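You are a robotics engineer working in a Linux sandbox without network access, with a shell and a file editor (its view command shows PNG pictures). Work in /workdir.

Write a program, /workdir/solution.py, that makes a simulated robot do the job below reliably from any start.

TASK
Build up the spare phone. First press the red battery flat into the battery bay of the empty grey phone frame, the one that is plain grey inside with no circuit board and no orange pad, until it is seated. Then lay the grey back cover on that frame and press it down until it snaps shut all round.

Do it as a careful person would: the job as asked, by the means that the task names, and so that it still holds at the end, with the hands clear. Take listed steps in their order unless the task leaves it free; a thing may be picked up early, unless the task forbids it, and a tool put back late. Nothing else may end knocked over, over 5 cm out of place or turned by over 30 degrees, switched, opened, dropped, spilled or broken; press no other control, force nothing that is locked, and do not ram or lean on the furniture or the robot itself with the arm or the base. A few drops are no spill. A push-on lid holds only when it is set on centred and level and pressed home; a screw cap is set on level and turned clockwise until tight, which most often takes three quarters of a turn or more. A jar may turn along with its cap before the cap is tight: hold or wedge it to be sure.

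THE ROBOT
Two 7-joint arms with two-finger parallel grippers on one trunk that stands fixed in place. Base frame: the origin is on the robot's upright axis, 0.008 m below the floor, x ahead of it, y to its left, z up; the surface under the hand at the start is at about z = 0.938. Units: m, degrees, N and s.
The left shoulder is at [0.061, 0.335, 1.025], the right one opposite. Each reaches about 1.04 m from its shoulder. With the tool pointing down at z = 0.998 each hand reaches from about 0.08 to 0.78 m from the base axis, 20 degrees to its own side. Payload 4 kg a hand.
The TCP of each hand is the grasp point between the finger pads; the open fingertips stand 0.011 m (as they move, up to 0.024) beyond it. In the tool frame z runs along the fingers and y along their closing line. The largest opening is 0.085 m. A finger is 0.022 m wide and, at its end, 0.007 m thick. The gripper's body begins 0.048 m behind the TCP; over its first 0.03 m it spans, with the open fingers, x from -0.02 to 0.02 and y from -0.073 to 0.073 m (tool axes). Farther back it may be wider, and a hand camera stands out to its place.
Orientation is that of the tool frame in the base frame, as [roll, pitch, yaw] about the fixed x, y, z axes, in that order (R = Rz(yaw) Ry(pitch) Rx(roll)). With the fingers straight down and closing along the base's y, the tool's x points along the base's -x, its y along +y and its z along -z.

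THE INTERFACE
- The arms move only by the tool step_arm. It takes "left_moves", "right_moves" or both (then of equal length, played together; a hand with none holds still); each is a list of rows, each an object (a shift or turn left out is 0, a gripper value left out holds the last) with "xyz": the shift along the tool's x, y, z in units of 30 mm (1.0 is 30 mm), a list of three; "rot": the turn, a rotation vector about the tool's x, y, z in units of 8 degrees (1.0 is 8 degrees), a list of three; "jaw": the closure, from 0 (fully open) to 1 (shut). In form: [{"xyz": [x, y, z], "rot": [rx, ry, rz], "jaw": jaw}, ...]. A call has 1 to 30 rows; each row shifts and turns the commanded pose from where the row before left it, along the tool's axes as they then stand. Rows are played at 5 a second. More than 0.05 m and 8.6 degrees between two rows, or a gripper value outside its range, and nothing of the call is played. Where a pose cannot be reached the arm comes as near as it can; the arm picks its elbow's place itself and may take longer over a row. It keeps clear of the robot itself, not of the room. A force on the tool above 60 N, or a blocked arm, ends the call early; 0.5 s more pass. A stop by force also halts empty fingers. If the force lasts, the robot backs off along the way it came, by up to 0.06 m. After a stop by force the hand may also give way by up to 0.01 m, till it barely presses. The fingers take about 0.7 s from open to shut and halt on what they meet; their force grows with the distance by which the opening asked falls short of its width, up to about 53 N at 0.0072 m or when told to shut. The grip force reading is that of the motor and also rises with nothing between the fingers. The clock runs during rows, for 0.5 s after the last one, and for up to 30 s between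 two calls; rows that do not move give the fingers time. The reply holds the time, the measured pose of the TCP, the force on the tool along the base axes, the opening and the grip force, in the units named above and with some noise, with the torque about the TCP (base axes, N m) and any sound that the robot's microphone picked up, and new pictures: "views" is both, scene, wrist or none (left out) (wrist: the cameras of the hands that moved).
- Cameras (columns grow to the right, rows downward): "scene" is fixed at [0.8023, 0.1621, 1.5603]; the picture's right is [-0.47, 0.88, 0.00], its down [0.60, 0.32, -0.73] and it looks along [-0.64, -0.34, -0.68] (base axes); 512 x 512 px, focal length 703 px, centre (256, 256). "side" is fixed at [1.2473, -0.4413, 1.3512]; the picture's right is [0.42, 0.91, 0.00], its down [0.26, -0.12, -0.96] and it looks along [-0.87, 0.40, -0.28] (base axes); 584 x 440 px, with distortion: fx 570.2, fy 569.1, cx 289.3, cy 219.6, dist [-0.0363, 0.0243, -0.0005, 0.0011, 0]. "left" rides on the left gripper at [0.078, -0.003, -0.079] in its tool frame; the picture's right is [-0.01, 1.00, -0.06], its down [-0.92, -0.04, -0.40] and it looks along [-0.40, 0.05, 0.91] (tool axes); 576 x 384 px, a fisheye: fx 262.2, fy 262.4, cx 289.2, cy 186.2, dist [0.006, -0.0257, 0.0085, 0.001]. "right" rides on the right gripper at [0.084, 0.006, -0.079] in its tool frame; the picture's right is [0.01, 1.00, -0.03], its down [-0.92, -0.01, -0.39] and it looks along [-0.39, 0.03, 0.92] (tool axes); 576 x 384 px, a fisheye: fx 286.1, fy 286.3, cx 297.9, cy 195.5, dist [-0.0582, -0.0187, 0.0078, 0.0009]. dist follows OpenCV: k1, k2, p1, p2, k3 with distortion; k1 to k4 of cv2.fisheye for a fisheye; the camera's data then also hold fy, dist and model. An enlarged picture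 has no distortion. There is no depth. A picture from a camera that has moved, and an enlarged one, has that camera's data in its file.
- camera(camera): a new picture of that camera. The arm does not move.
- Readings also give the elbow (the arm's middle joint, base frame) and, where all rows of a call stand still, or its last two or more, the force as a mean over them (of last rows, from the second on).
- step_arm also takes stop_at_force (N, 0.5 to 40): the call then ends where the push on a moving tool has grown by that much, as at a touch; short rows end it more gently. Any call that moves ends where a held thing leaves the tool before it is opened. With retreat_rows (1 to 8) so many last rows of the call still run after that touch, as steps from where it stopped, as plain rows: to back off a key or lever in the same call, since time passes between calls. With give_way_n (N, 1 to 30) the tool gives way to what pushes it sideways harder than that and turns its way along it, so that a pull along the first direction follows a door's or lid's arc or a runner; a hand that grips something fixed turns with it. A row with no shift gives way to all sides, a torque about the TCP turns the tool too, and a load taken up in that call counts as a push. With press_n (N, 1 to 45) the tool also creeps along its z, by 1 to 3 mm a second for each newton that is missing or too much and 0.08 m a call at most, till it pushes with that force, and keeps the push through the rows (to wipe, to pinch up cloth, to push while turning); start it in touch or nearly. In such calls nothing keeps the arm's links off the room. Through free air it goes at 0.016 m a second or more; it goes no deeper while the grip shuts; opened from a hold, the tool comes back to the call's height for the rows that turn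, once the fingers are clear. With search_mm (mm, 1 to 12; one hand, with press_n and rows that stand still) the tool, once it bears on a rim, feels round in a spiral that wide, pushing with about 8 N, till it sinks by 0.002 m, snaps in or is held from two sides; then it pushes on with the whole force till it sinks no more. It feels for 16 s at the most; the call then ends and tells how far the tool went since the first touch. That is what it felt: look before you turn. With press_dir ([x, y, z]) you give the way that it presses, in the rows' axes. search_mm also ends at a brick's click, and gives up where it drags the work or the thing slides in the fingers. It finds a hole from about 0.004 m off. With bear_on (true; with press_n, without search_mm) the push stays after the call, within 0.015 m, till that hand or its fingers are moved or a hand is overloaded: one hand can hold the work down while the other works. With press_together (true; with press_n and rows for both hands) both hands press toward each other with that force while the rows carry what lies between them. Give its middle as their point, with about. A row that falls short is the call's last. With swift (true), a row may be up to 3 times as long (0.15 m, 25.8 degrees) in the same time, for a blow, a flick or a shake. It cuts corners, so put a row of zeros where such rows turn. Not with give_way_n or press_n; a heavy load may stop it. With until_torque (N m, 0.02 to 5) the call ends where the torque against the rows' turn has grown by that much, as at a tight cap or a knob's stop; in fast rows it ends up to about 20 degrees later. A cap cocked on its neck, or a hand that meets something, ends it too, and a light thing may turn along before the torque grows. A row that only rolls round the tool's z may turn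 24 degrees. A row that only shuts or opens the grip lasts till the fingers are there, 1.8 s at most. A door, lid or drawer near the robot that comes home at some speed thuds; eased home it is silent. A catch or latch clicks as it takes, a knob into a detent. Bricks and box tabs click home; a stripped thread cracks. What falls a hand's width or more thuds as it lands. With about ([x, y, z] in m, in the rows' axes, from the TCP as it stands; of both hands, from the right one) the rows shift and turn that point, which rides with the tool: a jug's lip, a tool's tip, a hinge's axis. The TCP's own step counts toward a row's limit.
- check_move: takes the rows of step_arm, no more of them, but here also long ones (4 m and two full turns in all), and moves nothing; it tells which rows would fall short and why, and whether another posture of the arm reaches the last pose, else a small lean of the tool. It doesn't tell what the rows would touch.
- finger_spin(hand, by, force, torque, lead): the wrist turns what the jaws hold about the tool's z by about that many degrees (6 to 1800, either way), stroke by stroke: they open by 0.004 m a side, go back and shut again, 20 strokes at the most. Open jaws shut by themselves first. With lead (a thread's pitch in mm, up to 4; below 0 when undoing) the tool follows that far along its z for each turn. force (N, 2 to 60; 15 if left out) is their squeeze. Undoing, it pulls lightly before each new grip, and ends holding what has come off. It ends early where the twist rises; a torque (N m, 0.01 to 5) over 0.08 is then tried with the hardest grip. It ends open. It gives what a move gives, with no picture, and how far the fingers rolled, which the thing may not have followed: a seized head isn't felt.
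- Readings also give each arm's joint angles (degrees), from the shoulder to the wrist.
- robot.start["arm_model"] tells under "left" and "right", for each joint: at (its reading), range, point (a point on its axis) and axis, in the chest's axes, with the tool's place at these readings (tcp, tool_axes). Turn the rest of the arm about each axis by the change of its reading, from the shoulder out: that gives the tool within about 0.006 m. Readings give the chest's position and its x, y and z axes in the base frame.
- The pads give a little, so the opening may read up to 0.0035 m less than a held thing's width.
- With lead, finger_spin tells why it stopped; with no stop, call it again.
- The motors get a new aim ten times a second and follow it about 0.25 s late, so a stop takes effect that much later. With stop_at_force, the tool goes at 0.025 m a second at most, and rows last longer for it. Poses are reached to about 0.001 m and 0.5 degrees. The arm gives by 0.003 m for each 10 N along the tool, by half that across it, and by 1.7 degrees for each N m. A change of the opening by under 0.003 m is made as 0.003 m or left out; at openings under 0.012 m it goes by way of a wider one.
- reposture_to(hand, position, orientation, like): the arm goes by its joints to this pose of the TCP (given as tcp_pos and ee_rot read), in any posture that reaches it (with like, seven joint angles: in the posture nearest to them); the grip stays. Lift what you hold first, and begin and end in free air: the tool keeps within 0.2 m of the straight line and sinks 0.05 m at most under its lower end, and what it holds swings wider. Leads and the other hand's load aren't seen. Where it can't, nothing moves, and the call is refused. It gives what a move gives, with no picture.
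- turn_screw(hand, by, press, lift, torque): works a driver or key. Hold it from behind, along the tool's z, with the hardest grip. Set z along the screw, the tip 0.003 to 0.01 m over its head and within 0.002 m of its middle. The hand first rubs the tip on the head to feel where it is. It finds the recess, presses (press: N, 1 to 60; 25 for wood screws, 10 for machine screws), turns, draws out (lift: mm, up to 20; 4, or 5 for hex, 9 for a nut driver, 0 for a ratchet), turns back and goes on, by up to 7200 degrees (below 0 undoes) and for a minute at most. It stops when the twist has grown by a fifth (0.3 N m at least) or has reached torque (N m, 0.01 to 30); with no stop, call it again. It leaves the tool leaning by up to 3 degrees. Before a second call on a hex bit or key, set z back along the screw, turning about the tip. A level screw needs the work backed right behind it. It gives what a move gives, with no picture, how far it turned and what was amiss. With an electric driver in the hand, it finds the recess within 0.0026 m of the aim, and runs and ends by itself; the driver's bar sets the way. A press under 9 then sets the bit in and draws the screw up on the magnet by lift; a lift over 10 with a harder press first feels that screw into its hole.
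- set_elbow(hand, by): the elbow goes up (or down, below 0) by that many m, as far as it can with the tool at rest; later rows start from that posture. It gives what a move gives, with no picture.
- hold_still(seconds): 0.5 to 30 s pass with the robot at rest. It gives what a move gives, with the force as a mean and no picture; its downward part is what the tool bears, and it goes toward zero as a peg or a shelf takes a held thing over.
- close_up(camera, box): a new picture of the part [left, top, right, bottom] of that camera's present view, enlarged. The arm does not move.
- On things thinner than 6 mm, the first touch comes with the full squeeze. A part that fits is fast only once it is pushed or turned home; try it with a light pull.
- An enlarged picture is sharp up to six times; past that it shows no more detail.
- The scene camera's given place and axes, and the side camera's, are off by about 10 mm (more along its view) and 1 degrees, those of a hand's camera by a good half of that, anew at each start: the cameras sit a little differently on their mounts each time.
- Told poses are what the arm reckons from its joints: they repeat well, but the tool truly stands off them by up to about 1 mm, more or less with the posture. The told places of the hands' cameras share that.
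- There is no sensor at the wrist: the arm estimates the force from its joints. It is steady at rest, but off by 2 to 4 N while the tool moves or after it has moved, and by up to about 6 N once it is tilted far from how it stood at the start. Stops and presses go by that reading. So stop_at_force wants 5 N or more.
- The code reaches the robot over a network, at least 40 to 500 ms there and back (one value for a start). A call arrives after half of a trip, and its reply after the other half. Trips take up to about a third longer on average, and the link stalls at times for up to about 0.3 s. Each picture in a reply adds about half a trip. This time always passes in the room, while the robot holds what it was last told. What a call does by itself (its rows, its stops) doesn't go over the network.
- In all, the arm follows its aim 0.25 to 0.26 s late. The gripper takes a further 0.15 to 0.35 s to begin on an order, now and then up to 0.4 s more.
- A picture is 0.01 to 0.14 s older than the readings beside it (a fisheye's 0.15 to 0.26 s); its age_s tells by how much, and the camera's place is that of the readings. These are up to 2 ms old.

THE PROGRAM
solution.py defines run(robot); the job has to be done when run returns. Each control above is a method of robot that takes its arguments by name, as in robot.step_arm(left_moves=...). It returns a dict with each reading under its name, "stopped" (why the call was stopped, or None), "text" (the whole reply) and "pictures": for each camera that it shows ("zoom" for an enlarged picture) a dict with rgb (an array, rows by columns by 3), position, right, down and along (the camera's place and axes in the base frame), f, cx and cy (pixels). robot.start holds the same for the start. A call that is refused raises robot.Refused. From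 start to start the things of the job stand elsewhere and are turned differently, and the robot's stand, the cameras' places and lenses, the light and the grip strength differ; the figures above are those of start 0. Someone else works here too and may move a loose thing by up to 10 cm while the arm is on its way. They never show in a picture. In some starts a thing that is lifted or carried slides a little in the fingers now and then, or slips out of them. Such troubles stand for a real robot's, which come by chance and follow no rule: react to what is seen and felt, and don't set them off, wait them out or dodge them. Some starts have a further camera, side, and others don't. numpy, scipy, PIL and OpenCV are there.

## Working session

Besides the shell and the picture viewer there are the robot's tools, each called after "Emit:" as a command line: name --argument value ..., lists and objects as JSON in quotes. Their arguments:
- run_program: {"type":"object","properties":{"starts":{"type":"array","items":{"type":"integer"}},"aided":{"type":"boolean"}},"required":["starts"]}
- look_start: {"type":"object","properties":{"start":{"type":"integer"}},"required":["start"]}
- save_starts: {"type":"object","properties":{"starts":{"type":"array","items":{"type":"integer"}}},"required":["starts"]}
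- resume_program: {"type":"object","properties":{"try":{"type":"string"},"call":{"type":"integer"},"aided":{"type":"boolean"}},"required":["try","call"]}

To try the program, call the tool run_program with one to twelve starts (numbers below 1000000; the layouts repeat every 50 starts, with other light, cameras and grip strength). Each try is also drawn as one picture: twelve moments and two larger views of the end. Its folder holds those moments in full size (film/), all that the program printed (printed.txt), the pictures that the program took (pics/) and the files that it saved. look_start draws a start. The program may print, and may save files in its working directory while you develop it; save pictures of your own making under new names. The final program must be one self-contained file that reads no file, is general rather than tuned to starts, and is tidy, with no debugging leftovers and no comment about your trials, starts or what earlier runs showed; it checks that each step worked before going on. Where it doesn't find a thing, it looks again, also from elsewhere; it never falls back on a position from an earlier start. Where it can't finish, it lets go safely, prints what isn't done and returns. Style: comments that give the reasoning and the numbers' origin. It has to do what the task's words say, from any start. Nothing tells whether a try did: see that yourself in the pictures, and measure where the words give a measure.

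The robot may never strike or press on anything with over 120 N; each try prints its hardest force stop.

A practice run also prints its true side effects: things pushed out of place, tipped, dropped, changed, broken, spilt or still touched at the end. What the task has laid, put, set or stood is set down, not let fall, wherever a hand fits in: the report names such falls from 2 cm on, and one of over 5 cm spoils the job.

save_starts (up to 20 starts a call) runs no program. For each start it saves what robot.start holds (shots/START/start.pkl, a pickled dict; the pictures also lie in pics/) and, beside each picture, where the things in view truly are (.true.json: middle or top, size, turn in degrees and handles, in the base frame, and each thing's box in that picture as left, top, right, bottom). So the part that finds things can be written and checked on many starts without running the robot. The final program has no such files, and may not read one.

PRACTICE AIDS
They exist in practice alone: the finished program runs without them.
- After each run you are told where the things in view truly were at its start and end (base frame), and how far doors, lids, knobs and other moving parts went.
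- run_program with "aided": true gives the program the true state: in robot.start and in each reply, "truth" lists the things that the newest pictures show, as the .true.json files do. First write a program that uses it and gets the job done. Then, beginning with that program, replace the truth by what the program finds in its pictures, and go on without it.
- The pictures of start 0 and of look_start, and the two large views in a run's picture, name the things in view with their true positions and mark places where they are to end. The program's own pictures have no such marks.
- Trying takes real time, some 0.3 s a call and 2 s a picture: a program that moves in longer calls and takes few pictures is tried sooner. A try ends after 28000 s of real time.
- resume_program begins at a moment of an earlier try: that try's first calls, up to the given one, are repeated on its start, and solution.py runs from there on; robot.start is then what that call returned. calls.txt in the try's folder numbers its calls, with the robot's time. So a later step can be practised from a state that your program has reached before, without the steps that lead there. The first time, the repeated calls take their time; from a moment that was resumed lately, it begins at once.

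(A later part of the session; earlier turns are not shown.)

Emit:
run_program --starts '[0]' --aided true

```text
start 0: the program ran to its end; ended at 328 s after 165 calls; force stops 0; side effects: none; picture: runs/011_start0/film.png
truly, at the start (base frame, m): spare phone frame middle [0.42, -0.027, 0.941], turned -96.0 degrees; grey back cover middle [0.446, -0.195, 0.941], turned -175.0 degrees; red phone battery middle [0.425, 0.13, 0.94], turned 87.0 degrees; scrap shield can middle [0.603, 0.082, 0.946], turned 106.0 degrees; scrap shield can middle [0.598, 0.063, 0.946], turned -134.0 degrees; steel scrap dish middle [0.606, 0.071, 0.947], turned 106.0 degrees; battery bracket middle [0.603, -0.119, 0.945], turned to 0.0 degrees (shut 0.0, open 95.0); scrap shield can middle [0.617, 0.069, 0.946], turned -14.0 degrees; black phone under repair middle [0.625, -0.123, 0.941], turned 139.0 degrees; corroded green board middle [0.62, 0.233, 0.939], turned -174.0 degrees; green phone battery middle [0.638, -0.108, 0.942], turned 139.0 degrees; cleaner start button middle [0.705, 0.197, 1.011], slid to -0.0 (shut 0.0, open 0.003); phone power key middle [0.57, -0.377, 0.941], slid to -0.0 (shut 0.0, open 0.001); black back cover middle [0.609, -0.361, 0.942], turned 173.0 degrees; hot plate dial middle [0.706, 0.025, 0.996], turned to 0.0 degrees (shut 0.0, open 90.0); customer phone middle [0.609, -0.361, 0.941], turned 173.0 degrees
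truly, at the end (base frame, m): spare phone frame middle [0.421, -0.028, 0.941], turned -96.0 degrees; alcohol dispenser dish middle [0.61, -0.499, 1.023], slid to -0.0 (shut 0.0, open 0.005); alcohol dispenser middle [0.61, -0.499, 0.977], turned 94.0 degrees; phone power key middle [0.57, -0.377, 0.941], slid to -0.0 (shut 0.0, open 0.001); black back cover middle [0.609, -0.361, 0.942], turned 173.0 degrees; customer phone middle [0.609, -0.361, 0.941], turned 173.0 degrees; grey back cover middle [0.446, -0.195, 0.941], turned -175.0 degrees; blue opening pick middle [0.746, -0.451, 0.948], turned 106.0 degrees; corroded green board middle [0.62, 0.233, 0.939], turned -174.0 degrees; phone middle frame middle [0.732, -0.356, 0.95], turned 179.0 degrees; coin vibration motor middle [0.711, -0.287, 0.952], turned 179.0 degrees; soldering iron lead middle [0.689, 0.67, 0.942]; small steel strip middle [0.728, -0.288, 0.952], turned 179.0 degrees; cleaner start button middle [0.705, 0.197, 1.011], slid to -0.0 (shut 0.0, open 0.003); small green antenna board middle [0.747, -0.288, 0.952], turned 179.0 degrees; curing lamp button middle [0.815, 0.352, 1.007], slid to -0.0 (shut 0.0, open 0.003)
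truly, parts that move: battery bracket turns from 0 (shut) to 95 (open) degrees: 0 at the start, 0 to 0 on the way, 0 at the end; cleaner start button slides from 0 (shut) to 3 (open) mm: -0 at the start, -0 to -0 on the way, -0 at the end; phone power key slides from 0 (shut) to 1 (open) mm: -0 at the start, -0 to -0 on the way, -0 at the end; hot plate dial turns from 0 (shut) to 90 (open) degrees: 0 at the start, 0 to 0 on the way, 0 at the end; alcohol dispenser dish slides from 0 (shut) to 5 (open) mm: -0 at the start, -0 to -0 on the way, -0 at the end; curing lamp button slides from 0 (shut) to 3 (open) mm: -0 at the start, -0 to -0 on the way, -0 at the end
Looking again: the left hand did not get there (out of reach).
Looking again: the left hand did not get there (out of reach).
Looking again: the left hand did not get there (out of reach).
Looking again: the left hand did not get there (out of reach).
Looking again: the left hand did not get there (out of reach).
Looking again: the left hand did not get there (out of reach).
Looking again: the left hand did not get there (out of reach).
Looking again: the left hand did not get there (out of reach).
Not done: the battery is not pressed home.
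Not done: the cover is not pressed home.
```

```bash
cd /workdir; cut -c1-260 runs/011_start0/dbg.txt | head -90
```

```text
   0.0 > survey 
   5.1    #2 reposture_to  [0.4501, -0.1499, 1.2037] [1.4, -0.2, -1.4] 0.0852 [22.2, 17.9, -4.0, 56.0, 1.2, 106.3, 149.8] []
   6.4 sight  left frame [411.20 -21.90 951.92 y84.00 t0.00] 2.00 -> Fit(1.00 [412.69 -29.99 939.13 y-96.31 t0.50])
   6.4 sight  left battery [416.20 125.60 938.00 y87.00 t0.00] 2.00 -> Fit(1.00 [417.30 127.32 937.15 y86.80 t0.83])
   6.4 sight  right cover [451.60 -197.60 938.00 y6.00 t0.00] 2.00 -> Fit(0.96 [451.07 -197.74 940.39 y-175.25 t0.58])
   6.4 choose  ([417.30 127.32 937.15 y86.80 t0.83] [392.81 -27.79 939.20 y-96.31 t0.50]) -> (left -90)
   6.4 choose  ([417.30 127.32 937.15 y86.80 t0.83] [392.81 -27.79 939.20 y-96.31 t0.50]) -> (left -90)
  12.6 > calibrate  left frame
  15.1 sight  left frame [412.69 -29.99 939.13 y-96.31 t0.50] -> Fit(1.00 [413.13 -28.34 937.95 y-96.31 t1.08])
  18.9 sight  left frame [413.13 -28.34 937.95 y-96.31 t1.08] -> Fit(0.97 [420.57 -34.74 937.80 y-96.35 t0.54])
  22.7 sight  left frame [420.57 -34.74 937.80 y-96.35 t0.54] -> Fit(1.00 [427.85 -28.88 937.37 y-96.60 t1.21])
  26.4 sight  left frame [427.85 -28.88 937.37 y-96.60 t1.21] -> Fit(0.92 [422.72 -21.39 938.60 y-96.34 t1.25])
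  26.4 free_place  fingertips [422.72 -21.39 938.60 y-96.34 t1.25] 22.00  -> [422.72 50.61 938.60 y-96.34 t1.25]
  35.8 touch left 45.00 -> -1.30
  37.4 mount [-1.04  5.01  3.09] [-0.43  0.21  0.37] ([420.08 -27.60 937.30 y-96.62 t0.00] 0.12)
  46.3 sight  left frame [420.08 -27.60 937.30 y-96.62 t0.00] -> Fit(1.00 [419.84 -27.79 937.08 y-96.60 t0.10])
  46.3 > pick  left battery -90 Fit(1.00 [419.84 -27.79 937.08 y-96.60 t0.10])
  52.5 sight  left battery [417.30 127.32 937.15 y86.80 t0.83] -> Fit(1.00 [424.49 129.50 936.88 y86.53 t0.11])
  52.5 finger_room view battery [424.49 129.50 936.88 y86.53 t0.11] [-20 -18 -16 -14 -12 -10  -8  -6  -4  -2   0   2   4   6   8  10  12  14  16  18  20] -> [22 22 22 22 22 22 22 22 22 22 22 22 22 22 22 22 22 22 22 22 22]
  59.6 touch left 16.00 -> 0.50
  64.5 > lay  left battery
  64.5 > carry  left [429.42 55.00 936.94 y-96.60 t0.10]
  70.6 check_load change [ 0.23 -0.49 -0.78] [ 0.38 -0.35 -0.04]
  70.6 sight  left frame [419.84 -27.79 937.08 y-96.60 t0.10] -> Fit(1.00 [419.67 -27.69 937.72 y-96.65 t0.04])
  70.6 > carry  left [399.97 -25.49 937.07 y-96.60 t0.10]
  73.5 check_load change [-0.02 -0.13  0.23] [-0.09  0.03 -0.01]
  79.7 touch left 8.00 -> 6.33
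  79.7 lower  left [399.97 -25.49 937.07 y-96.60 t0.10] 8.00 -> 5.65
  79.7 > release  left
  85.2 sight  left battery [400.10 -26.34 942.95 y-96.32 t0.50] -> Fit(1.00 [400.44 -25.85 940.77 y-96.26 t0.64])
  91.5    #48 step_arm  [0.4005, -0.0268, 0.9673] [-0.2, -0.8, 0.2] 0.0 [24.6, 33.3, -35.8, 82.3, 19.6, 70.7, 123.7] ['heard: snap']
  91.5 touch left 14.00 -> 6.20
  91.5 feel  left [400.44 -25.85 940.77 y-96.26 t0.64] -90 -> 6.20
  91.5 > press  left battery -90
  94.2    #49 step_arm 20 [0.4006, -0.027, 0.9667] [-2.0, 2.6, 18.9] 0.0 [24.5, 33.1, -35.8, 82.9, 19.7, 69.9, 123.5] []
  95.5 PRINT Looking again: the left hand did not get there (out of reach).
  95.5 > survey 
 103.7 sight  left frame [421.68 -29.78 937.30 y84.00 t0.00] 2.00 -> Fit(1.00 [420.47 -28.79 937.48 y-96.54 t0.12])
 103.7 sight  left battery [399.18 -27.28 937.30 y84.00 t0.00] 2.00 -> Fit(1.00 [400.67 -26.52 939.81 y-96.20 t0.45])
 103.7 sight  right cover [450.70 -200.00 938.00 y6.00 t0.00] 2.00 -> Fit(0.97 [450.92 -198.01 940.46 y-175.27 t0.59])
 103.7 choose  ([400.67 -26.52 939.81 y-96.20 t0.45] [400.60 -26.52 937.44 y-96.54 t0.12]) -> (left 90)
 103.7 choose  ([400.67 -26.52 939.81 y-96.20 t0.45] [400.60 -26.52 937.44 y-96.54 t0.12]) -> (left 90)
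 115.0 sight  left battery [400.67 -26.52 939.81 y-96.20 t0.45] -> Fit(0.99 [399.60 -25.67 939.36 y-96.14 t0.64])
 121.6 touch left 14.00 -> 5.80
 121.6 feel  left [399.60 -25.67 939.36 y-96.14 t0.64] 90 -> 5.80
 121.6 > press  left battery 90
 124.3    #65 step_arm 20 [0.3988, -0.0258, 0.9665] [-2.1, 3.3, 19.2] 0.0 [42.7, 28.4, -5.4, 84.0, 2.7, 67.3, -42.4] []
 125.6 PRINT Looking again: the left hand did not get there (out of reach).
 125.6 > survey 
 136.2 sight  left frame [421.08 -28.31 937.30 y84.00 t0.00] 2.00 -> Fit(1.00 [420.25 -29.02 937.48 y-96.54 t0.12])
 136.2 sight  left battery [398.58 -28.31 937.30 y84.00 t0.00] 2.00 -> Fit(1.00 [400.41 -26.94 939.53 y-96.19 t0.45])
 136.2 sight  right cover [450.90 -197.90 938.00 y6.00 t0.00] 2.00 -> Fit(0.97 [450.91 -197.76 940.29 y-175.27 t0.57])
 136.2 choose  ([400.41 -26.94 939.53 y-96.19 t0.45] [400.38 -26.74 937.44 y-96.54 t0.12]) -> (left 90)
 136.2 choose  ([400.41 -26.94 939.53 y-96.19 t0.45] [400.38 -26.74 937.44 y-96.54 t0.12]) -> (left 90)
 147.7 sight  left battery [400.41 -26.94 939.53 y-96.19 t0.45] -> Fit(0.98 [399.93 -26.10 939.33 y-96.14 t0.65])
 154.0 touch left 14.00 -> 5.60
 154.0 feel  left [399.93 -26.10 939.33 y-96.14 t0.65] 90 -> 5.60
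 154.0 > press  left battery 90
 156.7    #81 step_arm 20 [0.4005, -0.0263, 0.9663] [-2.5, 3.2, 19.9] 0.0 [42.0, 28.7, -6.6, 83.8, 3.5, 67.4, -42.9] []
 158.0 PRINT Looking again: the left hand did not get there (out of reach).
 158.0 > survey 
 168.7 sight  left frame [419.18 -28.89 937.30 y84.00 t0.00] 2.00 -> Fit(1.00 [420.17 -29.10 937.28 y-96.52 t0.12])
 168.7 sight  left battery [399.18 -28.89 937.30 y84.00 t0.00] 2.00 -> Fit(1.00 [400.41 -26.90 939.46 y-96.17 t0.45])
 168.7 sight  right cover [450.80 -199.80 938.00 y6.00 t0.00] 2.00 -> Fit(0.96 [450.95 -197.83 940.41 y-175.25 t0.57])
 168.7 choose  ([400.41 -26.90 939.46 y-96.17 t0.45] [400.30 -26.83 937.24 y-96.52 t0.12]) -> (left 90)
 168.7 choose  ([400.41 -26.90 939.46 y-96.17 t0.45] [400.30 -26.83 937.24 y-96.52 t0.12]) -> (left 90)
 180.1 sight  left battery [400.41 -26.90 939.46 y-96.17 t0.45] -> Fit(0.99 [399.97 -26.16 939.51 y-96.16 t0.66])
 186.0 touch left 14.00 -> 5.80
 186.0 feel  left [399.97 -26.16 939.51 y-96.16 t0.66] 90 -> 5.80
 186.0 > press  left battery 90
 188.7    #97 step_arm 20 [0.3996, -0.0262, 0.9665] [-2.2, 3.4, 19.6] 0.0 [41.3, 28.8, -7.6, 83.7, 3.9, 67.6, -43.4] []
 190.0 PRINT Looking again: the left hand did not get there (out of reach).
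 190.0 > survey 
 200.7 sight  left frame [421.38 -30.39 937.30 y84.00 t0.00] 2.00 -> Fit(1.00 [420.54 -29.06 937.55 y-96.52 t0.11])
 200.7 sight  left battery [398.88 -27.89 937.30 y84.00 t0.00] 2.00 -> Fit(1.00 [400.68 -27.13 939.39 y-96.17 t0.44])
 200.7 sight  right cover [450.70 -197.70 938.00 y6.00 t0.00] 2.00 -> Fit(0.96 [450.92 -198.00 940.29 y-175.26 t0.59])
 200.7 choose  ([400.68 -27.13 939.39 y-96.17 t0.44] [400.67 -26.79 937.51 y-96.52 t0.11]) -> (left 90)
 200.7 choose  ([400.68 -27.13 939.39 y-96.17 t0.44] [400.67 -26.79 937.51 y-96.52 t0.11]) -> (left 90)
 211.9 sight  left battery [400.68 -27.13 939.39 y-96.17 t0.44] -> Fit(0.99 [399.82 -26.18 939.11 y-96.11 t0.67])
 218.7 touch left 14.00 -> 5.90
 218.7 feel  left [399.82 -26.18 939.11 y-96.11 t0.67] 90 -> 5.90
 218.7 > press  left battery 90
 221.3    #113 step_arm 20 [0.4, -0.0261, 0.9666] [-0.9, 1.9, 19.7] 0.0 [41.2, 28.7, -8.2, 83.8, 4.7, 67.4, -44.0] []
 222.6 PRINT Looking again: the left hand did not get there (out of reach).
 222.6 > survey 
 233.3 sight  left frame [421.08 -29.69 937.30 y84.00 t0.00] 2.00 -> Fit(1.00 [420.59 -29.32 937.43 y-96.50 t0.11])
 233.3 sight  left battery [401.08 -29.69 937.30 y84.00 t0.00] 2.00 -> Fit(1.00 [400.79 -27.18 939.58 y-96.14 t0.41])
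 233.3 sight  right cover [450.80 -199.80 938.00 y6.00 t0.00] 2.00 -> Fit(0.96 [450.97 -197.91 940.07 y-175.26 t0.58])
 233.3 choose  ([400.79 -27.18 939.58 y-96.14 t0.41] [400.72 -27.06 937.40 y-96.50 t0.11]) -> (left 90)
 233.3 choose  ([400.79 -27.18 939.58 y-96.14 t0.41] [400.72 -27.06 937.40 y-96.50 t0.11]) -> (left 90)
```

```bash
cd /workdir; ls; ls runs; cat build.sh; cat src/b_hand.py
```

```text
__pycache__
ba0.py
ba1.pkl
ba1.py
ba2.py
ba3.py
build.sh
dat.py
lib0.py
mont.py
mounts.pkl
off.py
pics
runs
shots
solution.py
src
start0
t1.pkl
t1.py
t10.py
t2.py
t3.py
t4.py
t5.py
t6.py
t7.py
t8.py
t9.py
tt.py
002_start0
003_start0
004_start0
005_start0
006_start0
007_start0
008_start0
009_start1
009_start9
010_start10
010_start12
010_start14
010_start16
010_start17
010_start2
010_start3
010_start4
010_start6
010_start8
011_start0
cd /workdir; cat src/a_vision.py src/b_hand.py src/c_job.py $@ > solution.py; python3 -m py_compile solution.py


class Trouble(Exception):
    """A step did not come out as planned; the job looks again and takes it up from there."""


WIDE_OPEN = 85.2 * MM
ROW_SHIFT, ROW_TURN, MOST_ROWS = 30 * MM, 8.0, 30
SETTLE = [{}, {}]
TOUCH_FORCE = 7.0
REACH = 0.675
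TABLE = 0.938

Load = namedtuple("Load", "part in_tool origin")


def down(x, y, z, yaw):
    """The tool's pose with the fingers straight down and the camera on the side towards yaw."""
    return lying(x, y, z, yaw) @ np.diag([1.0, -1.0, -1.0, 1.0])


class Hand:
    def __init__(self, robot, name):
        self.robot, self.name = robot, name
        self.side = 1 if name == "left" else -1
        self.shoulder = np.array([0.061, 0.335 * self.side])
        self.read(robot.start)
        self.lens = robot.start["pictures"].get(name) or robot.camera(camera=name)["pictures"][name]
        self.camera_in_tool = inverse(self.pose) @ camera_pose(self.lens)
        self.mount, self.table, self.calibrated = np.eye(4), TABLE, False
        self.load, self.snaps = None, 0

    def read(self, reply):
        rotation = Rotation.from_euler("xyz", reply[f"{self.name}_ee_rot"], degrees=True)
        self.pose = pose_of(reply[f"{self.name}_tcp_pos"], rotation.as_matrix())
        self.opening = reply[f"{self.name}_gripper_width"]
        self.wrist = -self.side * reply[f"{self.name}_joint angles"][6]
        self.reply = reply

    def play(self, rows, **options):
        """Plays the rows; tells why they were cut short, or None."""
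        for first in range(0, len(rows), MOST_ROWS):
            moves = {f"{self.name}_moves": rows[first:first + MOST_ROWS]}
            self.read(self.robot.step_arm(**moves, **options))
            self.snaps += any(line.startswith("heard") and ("snap" in line or "click" in line)
                              for line in self.reply["text"].splitlines())
            if self.reply["stopped"]:
                break
        return self.reply["stopped"]

    def bearing(self, pose):
        x, y = pose[:2, 3] - self.shoulder
        return float(np.degrees(np.arctan2(y, x)))

    def winding(self, pose):
        return wrap(yaw_of(pose) - self.bearing(pose))

    def stretch(self, pose):
        return float(np.linalg.norm(pose[:2, 3] - self.shoulder))

    def within_reach(self, pose):
        excess = max(1 - (REACH - 0.02) / self.stretch(pose), 0.0)
        return shift(*excess * (self.shoulder - pose[:2, 3])) @ pose

    def way_to(self, target, step=ROW_SHIFT):
        start = self.pose
        swing = wrap(yaw_of(target) - yaw_of(start))
        winding = self.wrist + wrap(self.winding(start) - self.wrist)
        winding += swing - self.bearing(target) + self.bearing(start)
        if abs(winding) > (195 if abs(swing) < 15 else 180):
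            swing -= 360 * np.sign(winding)
        travel = target[:3, 3] - start[:3, 3]
        lean = Rotation.from_matrix((turn(swing) @ start)[:3, :3].T @ target[:3, :3]).as_rotvec()
        degrees = abs(swing) + np.degrees(np.linalg.norm(lean))
        count = int(max(np.linalg.norm(travel) / step, degrees / ROW_TURN)) + 1
        return [pose_of(start[:3, 3] + share * travel,
                        (turn(share * swing) @ start @ twist([0, 0, 0, *(share * lean)]))[:3, :3])
                for share in np.linspace(0, 1, count + 1)]

    def rows_to(self, target, step=ROW_SHIFT):
        way, rows = self.way_to(target, step), []
        for before, after in zip(way, way[1:]):
            change = inverse(before) @ after
            spin = np.degrees(Rotation.from_matrix(change[:3, :3]).as_rotvec())
            rows.append({"xyz": (change[:3, 3] / ROW_SHIFT).tolist(), "rot": (spin / ROW_TURN).tolist()})
        return rows

    def move(self, target, opening=None, step=ROW_SHIFT):
        rows = self.rows_to(target, step)
        if opening is not None:
            rows[0]["jaw"] = 1 - opening / WIDE_OPEN
        stopped = self.play(rows + SETTLE)
        if stopped or np.linalg.norm(target[:3, 3] - self.pose[:3, 3]) > 5 * MM:
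            raise Trouble(f"the {self.name} hand did not get there ({stopped or 'out of reach'})")

    def rise(self, height):
        self.move(shift(z=height) @ self.pose, step=10 * MM)

    def set_opening(self, opening):
        self.play([{"jaw": 1 - opening / WIDE_OPEN}] * 3 + SETTLE)

    @property
    def tip_height(self):
        return self.pose[2, 3] - tip_reach(self.opening) - self.table

    def over(self, place, facing, tip_height, opening):
        """The tool's pose above a place, with the fingers closing across its width."""
        return down(*place[:2, 3], self.table + tip_height + tip_reach(opening), yaw_of(place) + facing)

    def touch(self, depth):
        """Goes straight down until it meets something, and tells the fingertips' height there."""
        rows = self.rows_to(shift(z=-depth - 6 * MM) @ self.pose, 1.3 * MM)
        stopped = self.play(rows, stop_at_force=TOUCH_FORCE)
        if "force" not in str(stopped):
            raise Trouble(f"the {self.name} hand met nothing on its way down ({stopped})")
        return self.tip_height

    def stand_by(self, x, y):
        """Goes to a high pose with the camera on the robot's side, and with the elbow straight up."""
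        if self.tip_height < 30 * MM:
            self.rise(40 * MM)
        bearing = self.bearing(shift(x, y * self.side))
        target = down(x, y * self.side, TABLE + 0.265, bearing - 150 * self.side)
        joints = self.reply[f"{self.name}_joint angles"]
        if joints[1] < 0 or abs(joints[2]) > 40:
            if self.tip_height < 0.14:
                self.move(shift(z=0.15 - self.tip_height) @ self.within_reach(self.pose))
            try:
                self.read(self.robot.reposture_to(
                    hand=self.name, position=target[:3, 3].tolist(), orientation=[180, 0, yaw_of(target)],
                    like=[-self.side * bearing, 20, 0, 52, 0, 108, 150]))
            except self.robot.Refused as refusal:
                print(f"The {self.name} arm keeps its posture: {refusal}")
        self.move(target, WIDE_OPEN)

    def look(self):
        return View(self.robot.camera(camera=self.name)["pictures"][self.name], self)

    def zoom(self, part, pose, margin):
        """An enlarged picture of where the part should lie, or None if that is out of view."""
        points = grid(pose, part.width / 2 + margin, part.length / 2 + margin, 2 * MM).reshape(-1, 3)
        pixels = to_pixels(self.lens, apply(inverse(self.pose @ self.camera_in_tool @ self.mount), points))
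        size = self.lens["rgb"].shape[1::-1]
        low, high = np.clip(pixels.min(axis=0), 0, size), np.clip(pixels.max(axis=0), 0, size)
        if min(high - low) < 16:
            return None
        reply = self.robot.close_up(camera=self.name, box=[int(v) for v in (*low, *high)])
        return View(reply["pictures"]["zoom"], self)
```

```bash
cd /workdir; cat src/c_job.py; cat src/x_debug.py
```

```text
Seat = namedtuple("Seat", "along grip_height landing loose home")
SEATS = {BATTERY: Seat(-20 * MM, 0.8 * MM, (1.5 * MM, 6.0 * MM), 7.2 * MM, 5.8 * MM),
         COVER: Seat(0.0, 1.6 * MM, (0.5 * MM, 2.4 * MM), 9.2 * MM, 7.3 * MM)}
FINGERTIPS = Part("fingertips", 22 * MM, 22 * MM, 0, 0, ())
PLAY, SQUEEZE = 7 * MM, 3.3 * MM
LOW, HIGH = 14 * MM, 27 * MM
VANTAGES = [(0.45, 0.15), (0.55, 0.15), (0.37, 0.15), (0.48, 0.30)]
PARKED = (0.45, 0.47)
NEARBY = 0.13
ATTEMPTS = 8


def tilt_of(pose):
    return float(np.degrees(np.arccos(min(abs(pose[2, 2]), 1.0))))


def corner_gap(part, pose, other):
    """How far, seen from above, the part's corners lie apart in two poses, at the most."""
    corners = [[x * part.width / 2, y * part.length / 2, 0] for x in (-1, 1) for y in (-1, 1)]
    return float(np.abs(apply(inverse(other) @ pose, corners) - corners)[:, :2].max())


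def finger_room(view, part, pose, offsets):
    """The bare table beside the part, on its tighter side, for a grasp at each offset along it."""
    area = (pose, part.width / 2 + 22 * MM, part.length / 2 + 15 * MM, 1 * MM)
    x, y, _ = apply(inverse(pose), grid(*area)[clutter(view, *area)[0]]).T
    gap = np.abs(x) - part.width / 2
    return np.array([min(gap[(gap > 7 * MM) & (np.abs(y - offset) < 13 * MM)], default=22 * MM)
                     for offset in offsets])


class Job:
    def __init__(self, robot):
        self.robot = robot
        self.hands = [Hand(robot, "left"), Hand(robot, "right")]
        self.to_do = [BATTERY, COVER]
        self.places, self.map = {}, None

    def seat(self, part):
        return self.places[FRAME] @ shift(y=SEATS[part].along)

    def on_frame(self, part):
        if part not in self.places or FRAME not in self.places:
            return False
        footprint = grid(self.places[part], part.width / 2, part.length / 2, 3 * MM)
        return covers(FRAME, self.places[FRAME], footprint, -4 * MM).any()

    def sight(self, hand, part, guess, height_doubt=0.0):
        if not hand.calibrated:
            doubts = (10 * MM, 2.0)
        elif part is FRAME:
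            doubts = (max(0.5 * MM, height_doubt), 0.15)
        else:
            doubts = (max(4 * MM, height_doubt), 3.0)
        if hand.calibrated:
            guess = lying(*guess[:2, 3], hand.table, yaw_of(guess))
        return recognise(hand.zoom(part, guess, 14 * MM), part, guess, *doubts)

    def search(self, view, part, around, radius):
        """Goes through the part-sized outlines in a wide picture and looks closely at each."""
        hand = view.hand
        around = lying(*around[:2, 3], hand.table, 0)
        for guess in rough_places(view, part, around, radius, np.arange(0, 180, 3), 2.5 * MM,
                                  6 * MM if hand.calibrated else 20 * MM, count=6):
            if min(other.stretch(guess) for other in self.hands) > REACH + 0.03:
                continue
            if part is not BATTERY and foreign_share(view, FRAME, guess) > 0.3:
                continue
            fit = self.sight(hand, part, guess, 2 * MM)
            familiar = part in self.places and distance(guess, self.places[part]) < NEARBY
            if fit and (part is not COVER or familiar or hole_brightness(fit.view, fit.pose) > 1.12):
                return fit
        return None

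    def survey(self):
        wanted, found = [FRAME, *self.to_do], {}
        for vantage in VANTAGES:
            for hand in sorted(self.hands, key=lambda hand: hand.pose[1, 3] * hand.side):
                hand.stand_by(*vantage)
            views = [hand.look() for hand in self.hands]
            for part in wanted:
                for view in views[::-1] if part is COVER else views:
                    if part not in found:
                        fit = self.search(view, part, shift(x=0.12) @ view.camera, 0.27)
                        if fit:
                            found[part] = self.places[part] = fit.pose
            if vantage == VANTAGES[0]:
                overview = views
            if all(part in found for part in self.to_do) and (FRAME in found or self.on_frame(wanted[1])):
                break
        self.map = TableMap(overview, found, np.median([place[2, 3] for place in found.values()] or TABLE))
        if FRAME not in found and wanted[1] is COVER and COVER in found and not self.on_frame(COVER):
            self.places[FRAME] = found[COVER]
        for part in wanted[:2]:
            if part not in self.places:
                raise Trouble(f"the {part.name} is nowhere to be seen")

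    def find(self, hand, part):
        """Finds the part from where the hand stands: where it last lay, or else near that."""
        fit = (self.sight(hand, part, self.places[part])
               or self.search(hand.look(), part, self.places[part], NEARBY))
        if not fit:
            raise Trouble(f"the {part.name} is no longer where it was")
        return fit

    def inspect(self, hand, part, facing):
        """Measures the part from right above, following it if it has been moved."""
        for _ in range(3):
            place = self.places[part]
            hand.move(hand.within_reach(hand.over(place, facing, 36 * MM, WIDE_OPEN) @ shift(x=-30 * MM)),
                      WIDE_OPEN)
            fit = self.find(hand, part)
            self.places[part] = fit.pose
            if corner_gap(part, fit.pose, place) < 15 * MM:
                return fit
        raise Trouble(f"the {part.name} keeps moving")

    def free_place(self, part, near, margin, suits=lambda place: True):
        """The nearest place where the part would lie on bare table, clear of the other parts too."""
        shifts = grid(np.eye(4), 0.24, 0.24, 8 * MM).reshape(-1, 3)
        for offset in sorted(shifts, key=np.linalg.norm):
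            place = shift(*offset) @ near
            footprint = grid(place, part.width / 2, part.length / 2, 5 * MM)
            if (suits(place)
                    and not any(covers(other, pose, footprint, margin).any()
                                for other, pose in self.places.items() if other is not part)
                    and self.map.bare_share(part, place, margin) == 1):
                return place
        raise Trouble(f"there is no free place for the {part.name}")

    def calibrate(self, hand, part):
        fits = []
        for winding, back, aside, height in ((-125, 20, 55, 90), (-40, 60, -55, 50),
                                             (40, 20, -55, 80), (125, 60, 55, 50)):
            for _ in range(2):
                place = self.places[part]
                above = down(*place[:2, 3], place[2, 3] + (height + 15) * MM,
                             hand.bearing(place) + winding * hand.side)
                hand.move(hand.within_reach(above @ shift(-back * MM, aside * MM)))
                fit = self.find(hand, part)
                self.places[part] = fit.pose
                if distance(fit.pose, place) < 30 * MM:
                    fits.append(fit)
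                    break
                fits = []
        if len(fits) < 3:
            raise Trouble(f"the {part.name} was moved while the camera was being checked")
        hand.table = fit.pose[2, 3]
        spot = self.free_place(FINGERTIPS, fit.pose, 22 * MM, lambda place: hand.stretch(place) < REACH - 0.03)
        hand.move(down(*spot[:2, 3], hand.pose[2, 3], hand.bearing(spot) + hand.winding(hand.pose)), 0.0)
        hand.rise(22 * MM - hand.tip_height)
        hand.table += hand.touch(45 * MM)
        hand.rise(25 * MM)
        mount, place, worst = solve_mount(fits, hand.table)
        if worst > 0.5 * MM:
            raise Trouble(f"the views of the {part.name} do not agree")
        hand.mount, hand.calibrated, self.places[part] = mount, True, place

    def choose(self, places):
        """The hand, and the way round, that serves these places with most ease; None if none can."""
        options = []
        for hand in self.hands:
            stretch = max(hand.stretch(place) for place in places)
            for facing in (90, -90):
                winding = max(abs(hand.winding(place @ turn(facing))) for place in places)
                cost = (max(stretch, 0.55) + max(stretch - 0.63, 0) + 0.004 * max(winding - 150, 0)
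                        + 0.0001 * winding - 0.08 * hand.calibrated)
                if stretch < REACH or len(places) == 1:
                    options.append((cost, hand, facing))
        return min(options, key=lambda option: option[0])[1:] if options else None

    def call_up(self, hand, part):
        """Gets the other hand out of the way, and this one's camera calibrated on the part."""
        for other in self.hands:
            if other is not hand and other.pose[1, 3] * other.side < PARKED[1] - 0.02:
                other.stand_by(*PARKED)
        if not hand.calibrated:
            self.calibrate(hand, part)

    def pick(self, hand, part, facing, frame_fit=None):
        offsets = np.arange(-0.25, 0.251, 0.025) * part.length
        fit = self.inspect(hand, part, facing)
        room = finger_room(fit.view, part, fit.pose, offsets)
        stacked = self.on_frame(part)
        cost = np.abs(offsets) / 8 + np.maximum(18 * MM - room, 0) + (room < 10 * MM)
        if frame_fit and part is COVER:
            cost += np.maximum(20 * MM - finger_room(frame_fit.view, part, frame_fit.pose, offsets), 0)
        grasp = fit.pose @ shift(y=offsets[cost.argmin()])

        opening = part.width + PLAY
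        hand.move(hand.over(grasp, facing, 25 * MM, opening), opening)
        hand.move(hand.over(grasp, facing, 16 * MM, opening))
        ground = hand.touch(16 * MM)
        if stacked:
            place = fit.pose
            sides = apply(grasp, [[-part.width / 2, 0, 0], [part.width / 2, 0, 0]])
            ground = max(ground, sides[:, 2].min() - hand.table - 0.5 * MM)
        elif abs(ground) < 1.8 * MM:
            place = lying(*fit.pose[:2, 3], hand.table + ground, yaw_of(fit.pose))
        else:
            raise Trouble(f"the fingers did not get down beside the {part.name}")
        hand.rise(hand.over(grasp, facing, ground + SEATS[part].grip_height, part.width)[2, 3]
                  - hand.pose[2, 3])
        hand.set_opening(part.width - SQUEEZE)
        if abs(hand.opening - part.width) > 1.8 * MM:
            raise Trouble(f"the fingers did not close on the {part.name}")
        hand.load = Load(part, inverse(hand.pose) @ place, place)
        hand.rise(LOW - 4 * MM * stacked)

    def carry(self, hand, place):
        """Takes the load to just above a place."""
        part, in_tool, _ = hand.load

        def holding(pose, height):
            return lying(*pose[:2, 3], hand.table + height, yaw_of(pose)) @ inverse(in_tool)

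        way = [pose @ in_tool for pose in hand.way_to(holding(place, LOW))]
        height = HIGH if self.map.things_under(part, way, 8 * MM) else LOW
        if way[0][2, 3] < hand.table + height - 2 * MM:
            hand.move(holding(way[0], height))
        hand.move(holding(place, max(height, way[0][2, 3] - hand.table)), step=20 * MM)

    def check_load(self, hand):
        """Measures how the load sits in the fingers, as it may have slid."""
        part, in_tool, _ = hand.load
        load, hand.load = hand.load, None
        view = hand.zoom(part, hand.pose @ in_tool, 12 * MM)
        hand.load = load
        fit = recognise(view, part, view.tool @ in_tool, 2 * MM, 4.0)
        if not fit:
            raise Trouble(f"the {part.name} does not sit properly in the fingers")
        hand.load = load._replace(in_tool=inverse(view.tool) @ fit.pose)

    def lower(self, hand, place, start_height):
        """Lowers the load on to a place, and tells how high above the table it came to rest."""
        for height in (start_height + 3 * MM, start_height + 1.5 * MM, start_height):
            hand.move(lying(*place[:2, 3], hand.table + height, yaw_of(place)) @ inverse(hand.load.in_tool))
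        hand.touch(start_height)
        return (hand.pose @ hand.load.in_tool)[2, 3] - hand.table

    def release(self, hand):
        part, in_tool, _ = hand.load
        self.places[part], hand.load = hand.pose @ in_tool, None
        hand.set_opening(part.width + PLAY)
        hand.rise(30 * MM)

    def set_down(self, hand, place):
        self.carry(hand, place)
        self.lower(hand, place, 11 * MM)
        self.release(hand)

    def lay(self, hand, part):
        for spread in (0, 0.7 * MM, 1.3 * MM):
            aside = 0.6 * part.width + FRAME.width / 2 + 11 * MM
            beside = max((self.places[FRAME] @ shift(x=sign * aside) for sign in (-1, 1)),
                         key=lambda place: self.map.bare_share(part, place, 10 * MM)
                         - max(hand.stretch(place) - REACH + 0.02, 0) * 20 - distance(place, hand.pose) / 4)
            self.carry(hand, hand.within_reach(beside))
            self.check_load(hand)
            frame = self.find(hand, FRAME).pose
            if spread or corner_gap(FRAME, frame, self.places[FRAME]) > 2 * MM:
                self.places[FRAME] = frame
            self.carry(hand, self.seat(part))
            nudges = [(0, 0)] + [(1, 0), (-1, 0), (0, 1), (0, -1)] * bool(spread)
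            for x, y in nudges:
                self.check_load(hand)
                height = self.lower(hand, self.seat(part) @ shift(x * spread, y * spread), 8 * MM)
                lowest, highest = SEATS[part].landing
                if lowest < height < highest:
                    return self.release(hand)
                hand.rise(LOW - height)
                if height <= lowest:
                    break
        raise Trouble(f"the {part.name} does not go down into place")

    def feel(self, hand, place, facing):
        """The height of whatever lies at a place, by a light touch of the shut fingers."""
        if hand.opening > 5 * MM:
            hand.move(hand.over(place, facing, 22 * MM, 0.0), 0.0)
        elif hand.tip_height < 12 * MM:
            hand.rise(13 * MM - hand.tip_height)
        hand.move(hand.over(place, facing, 14 * MM, 0.0))
        return hand.touch(14 * MM)

    def rests_in_seat(self, hand, part, facing):
        self.inspect(hand, part, facing)
        if corner_gap(part, self.places[part], self.seat(part)) > 3.5 * MM:
            return False
        height = self.feel(hand, self.places[part], facing)
        if 4.4 * MM < height < SEATS[part].loose:
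            return True
        hand.rise(25 * MM)
        return False

    def press(self, hand, part, facing):
        for force in (20, 36, 45):
            hand.play([{}] * 10, press_n=force)
            height = self.feel(hand, self.places[part], facing)
            if height < SEATS[part].home:
                hand.rise(25 * MM)
                return
        raise Trouble(f"the {part.name} does not snap home")

    def install(self, part):
        if not self.choose([self.places[part], self.seat(part)]):
            taker, _ = self.choose([self.seat(part)])
            hand, facing = self.choose([self.places[part]])
            self.call_up(hand, part)
            self.pick(hand, part, facing)
            self.set_down(hand, self.free_place(part, self.places[part], 16 * MM, lambda place: max(
                hand.stretch(place), taker.stretch(place)) < REACH - 0.04))
        hand, facing = self.choose([self.places[part], self.seat(part)]) or self.choose([self.seat(part)])
        stacked = self.on_frame(part)
        self.call_up(hand, part if stacked else FRAME)
        if not (stacked and self.rests_in_seat(hand, part, facing)):
            self.pick(hand, part, facing, None if stacked else self.inspect(hand, FRAME, facing))
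            self.lay(hand, part)
            if not self.rests_in_seat(hand, part, facing):
                raise Trouble(f"the {part.name} lies askew on the frame")
        self.press(hand, part, facing)

    def let_go(self, hand):
        if hand.load and abs(hand.opening - hand.load.part.width) < 1.8 * MM:
            self.set_down(hand, self.free_place(hand.load.part, hand.load.origin, 16 * MM,
                                                lambda place: hand.stretch(place) < REACH - 0.02))
        elif hand.load:
            self.release(hand)

    def build(self):
        failures, must_look = 0, True
        while self.to_do and failures < ATTEMPTS:
            try:
                if must_look:
                    for hand in self.hands:
                        self.let_go(hand)
                    self.survey()
                self.install(self.to_do[0])
                print(f"The {self.to_do.pop(0).name} is pressed home.")
                failures, must_look = 0, False
            except (Trouble, self.robot.Refused) as trouble:
                print(f"Looking again: {trouble}.")
                failures, must_look = failures + 1, True


def run(robot):
    job = Job(robot)
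    job.build()
    for hand in job.hands:
        job.let_go(hand)
        hand.stand_by(*PARKED)
    for part in job.to_do:
        print(f"Not done: the {part.name} is not pressed home.")


# ---- debug tail ----
import time as _time, pickle as _pickle
np.set_printoptions(precision=2,suppress=True,linewidth=200)
_out=open('dbg.txt','w'); _T=[0]; _LOG=[]
def _p(*a): print('%6.1f'%_T[0],*a,file=_out,flush=True)
def _ps(p): return '[%.2f %.2f %.2f y%.2f t%.2f]'%(*p[:3,3]*1e3,yaw_of(p),tilt_of(p))
def _fmt(a):
    if isinstance(a,(Hand,Part)): return a.name
    if isinstance(a,Fit): return 'Fit(%.2f %s)'%(a.support,_ps(a.pose))
    if isinstance(a,View): return 'view'
    if isinstance(a,np.ndarray): return _ps(a) if a.shape==(4,4) else str(np.round(a*1e3).astype(int))
    if isinstance(a,(float,np.floating)): return '%.2f'%(a*1e3)
    if isinstance(a,(list,tuple)): return '('+' '.join(map(_fmt,a))+')'
    return '' if isinstance(a,Job) or callable(a) else str(a)
def _wrap(cls,name,pre=False):
    f=getattr(cls,name) if cls else globals()[name]
    def g(*a,**k):
        if pre: _p('>',name,*map(_fmt,a))
        r=f(*a,**k)
        if not pre: _p(name,*map(_fmt,a),'->',_fmt(r))
        return r
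    setattr(cls,name,g) if cls else globals().__setitem__(name,g)
for _n in 'sight choose lower feel free_place'.split(): _wrap(Job,_n)
for _n in 'survey calibrate pick lay carry release press'.split(): _wrap(Job,_n,True)
_wrap(Hand,'touch'); _wrap(None,'finger_room')
_sm=solve_mount
def solve_mount(f,t):
    r=_sm(f,t); _p('mount',r[0][:3,3]*1e3,np.degrees(Rotation.from_matrix(r[0][:3,:3]).as_rotvec()),_fmt(r[1:])); return r
_cl=Job.check_load
def _check_load(s,h):
    b=h.load.in_tool; r=_cl(s,h); d=inverse(b)@h.load.in_tool
    _p('check_load change',d[:3,3]*1e3,np.degrees(Rotation.from_matrix(d[:3,:3]).as_rotvec())); return r
Job.check_load=_check_load
_rec=recognise
def recognise(view,part,guess,*d):
    r=_rec(view,part,guess,*d)
    if view is not None:
        h=view.hand
        _LOG.append(dict(pic=view.lens,hand=h.name,opening=view.opening,cit=h.camera_in_tool,mount=h.mount,cal=h.calibrated,load=view.load and (view.load.part.name,view.load.in_tool),part=part.name,guess=guess,doubts=d,pose=r and r.pose,t=_T[0]))
        if not r: _p('   not recognised: log',len(_LOG)-1)
    return r
class _Robot:
    def __init__(s,r): s.r=r; s.start=r.start; s.Refused=r.Refused; s.n=0
    def __getattr__(s,name):
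        def f(**k):
            r=getattr(s.r,name)(**k); s.n+=1; _T[0]=r.get('t',_T[0])
            if name not in('camera','close_up'):
                ex=[l for l in r['text'].split('\n') if not l.startswith(('left_','right_','chest','t:','left joints','right joints')) and 'as much as was asked' not in l]
                h=k.get('hand') or ('left' if 'left_moves' in k else 'right')
                if ex or 'press_n' in k or name!='step_arm': _p('   #%d'%s.n,name,k.get('press_n',''),r.get(h+'_tcp_pos'),r.get(h+'_ft_force'),r.get(h+'_gripper_width'),r.get(h+'_joint angles'),ex)
            return r
        return f
_print=print
def print(*a,**k):
    if 'file' not in k: _p('PRINT',*a)
    _print(*a,**k)
_run=run
def run(robot):
    t=_time.process_time()
    try: _run(_Robot(robot))
    finally:
        _p('cpu',_time.process_time()-t); _pickle.dump(_LOG,open('log.pkl','wb'))
```

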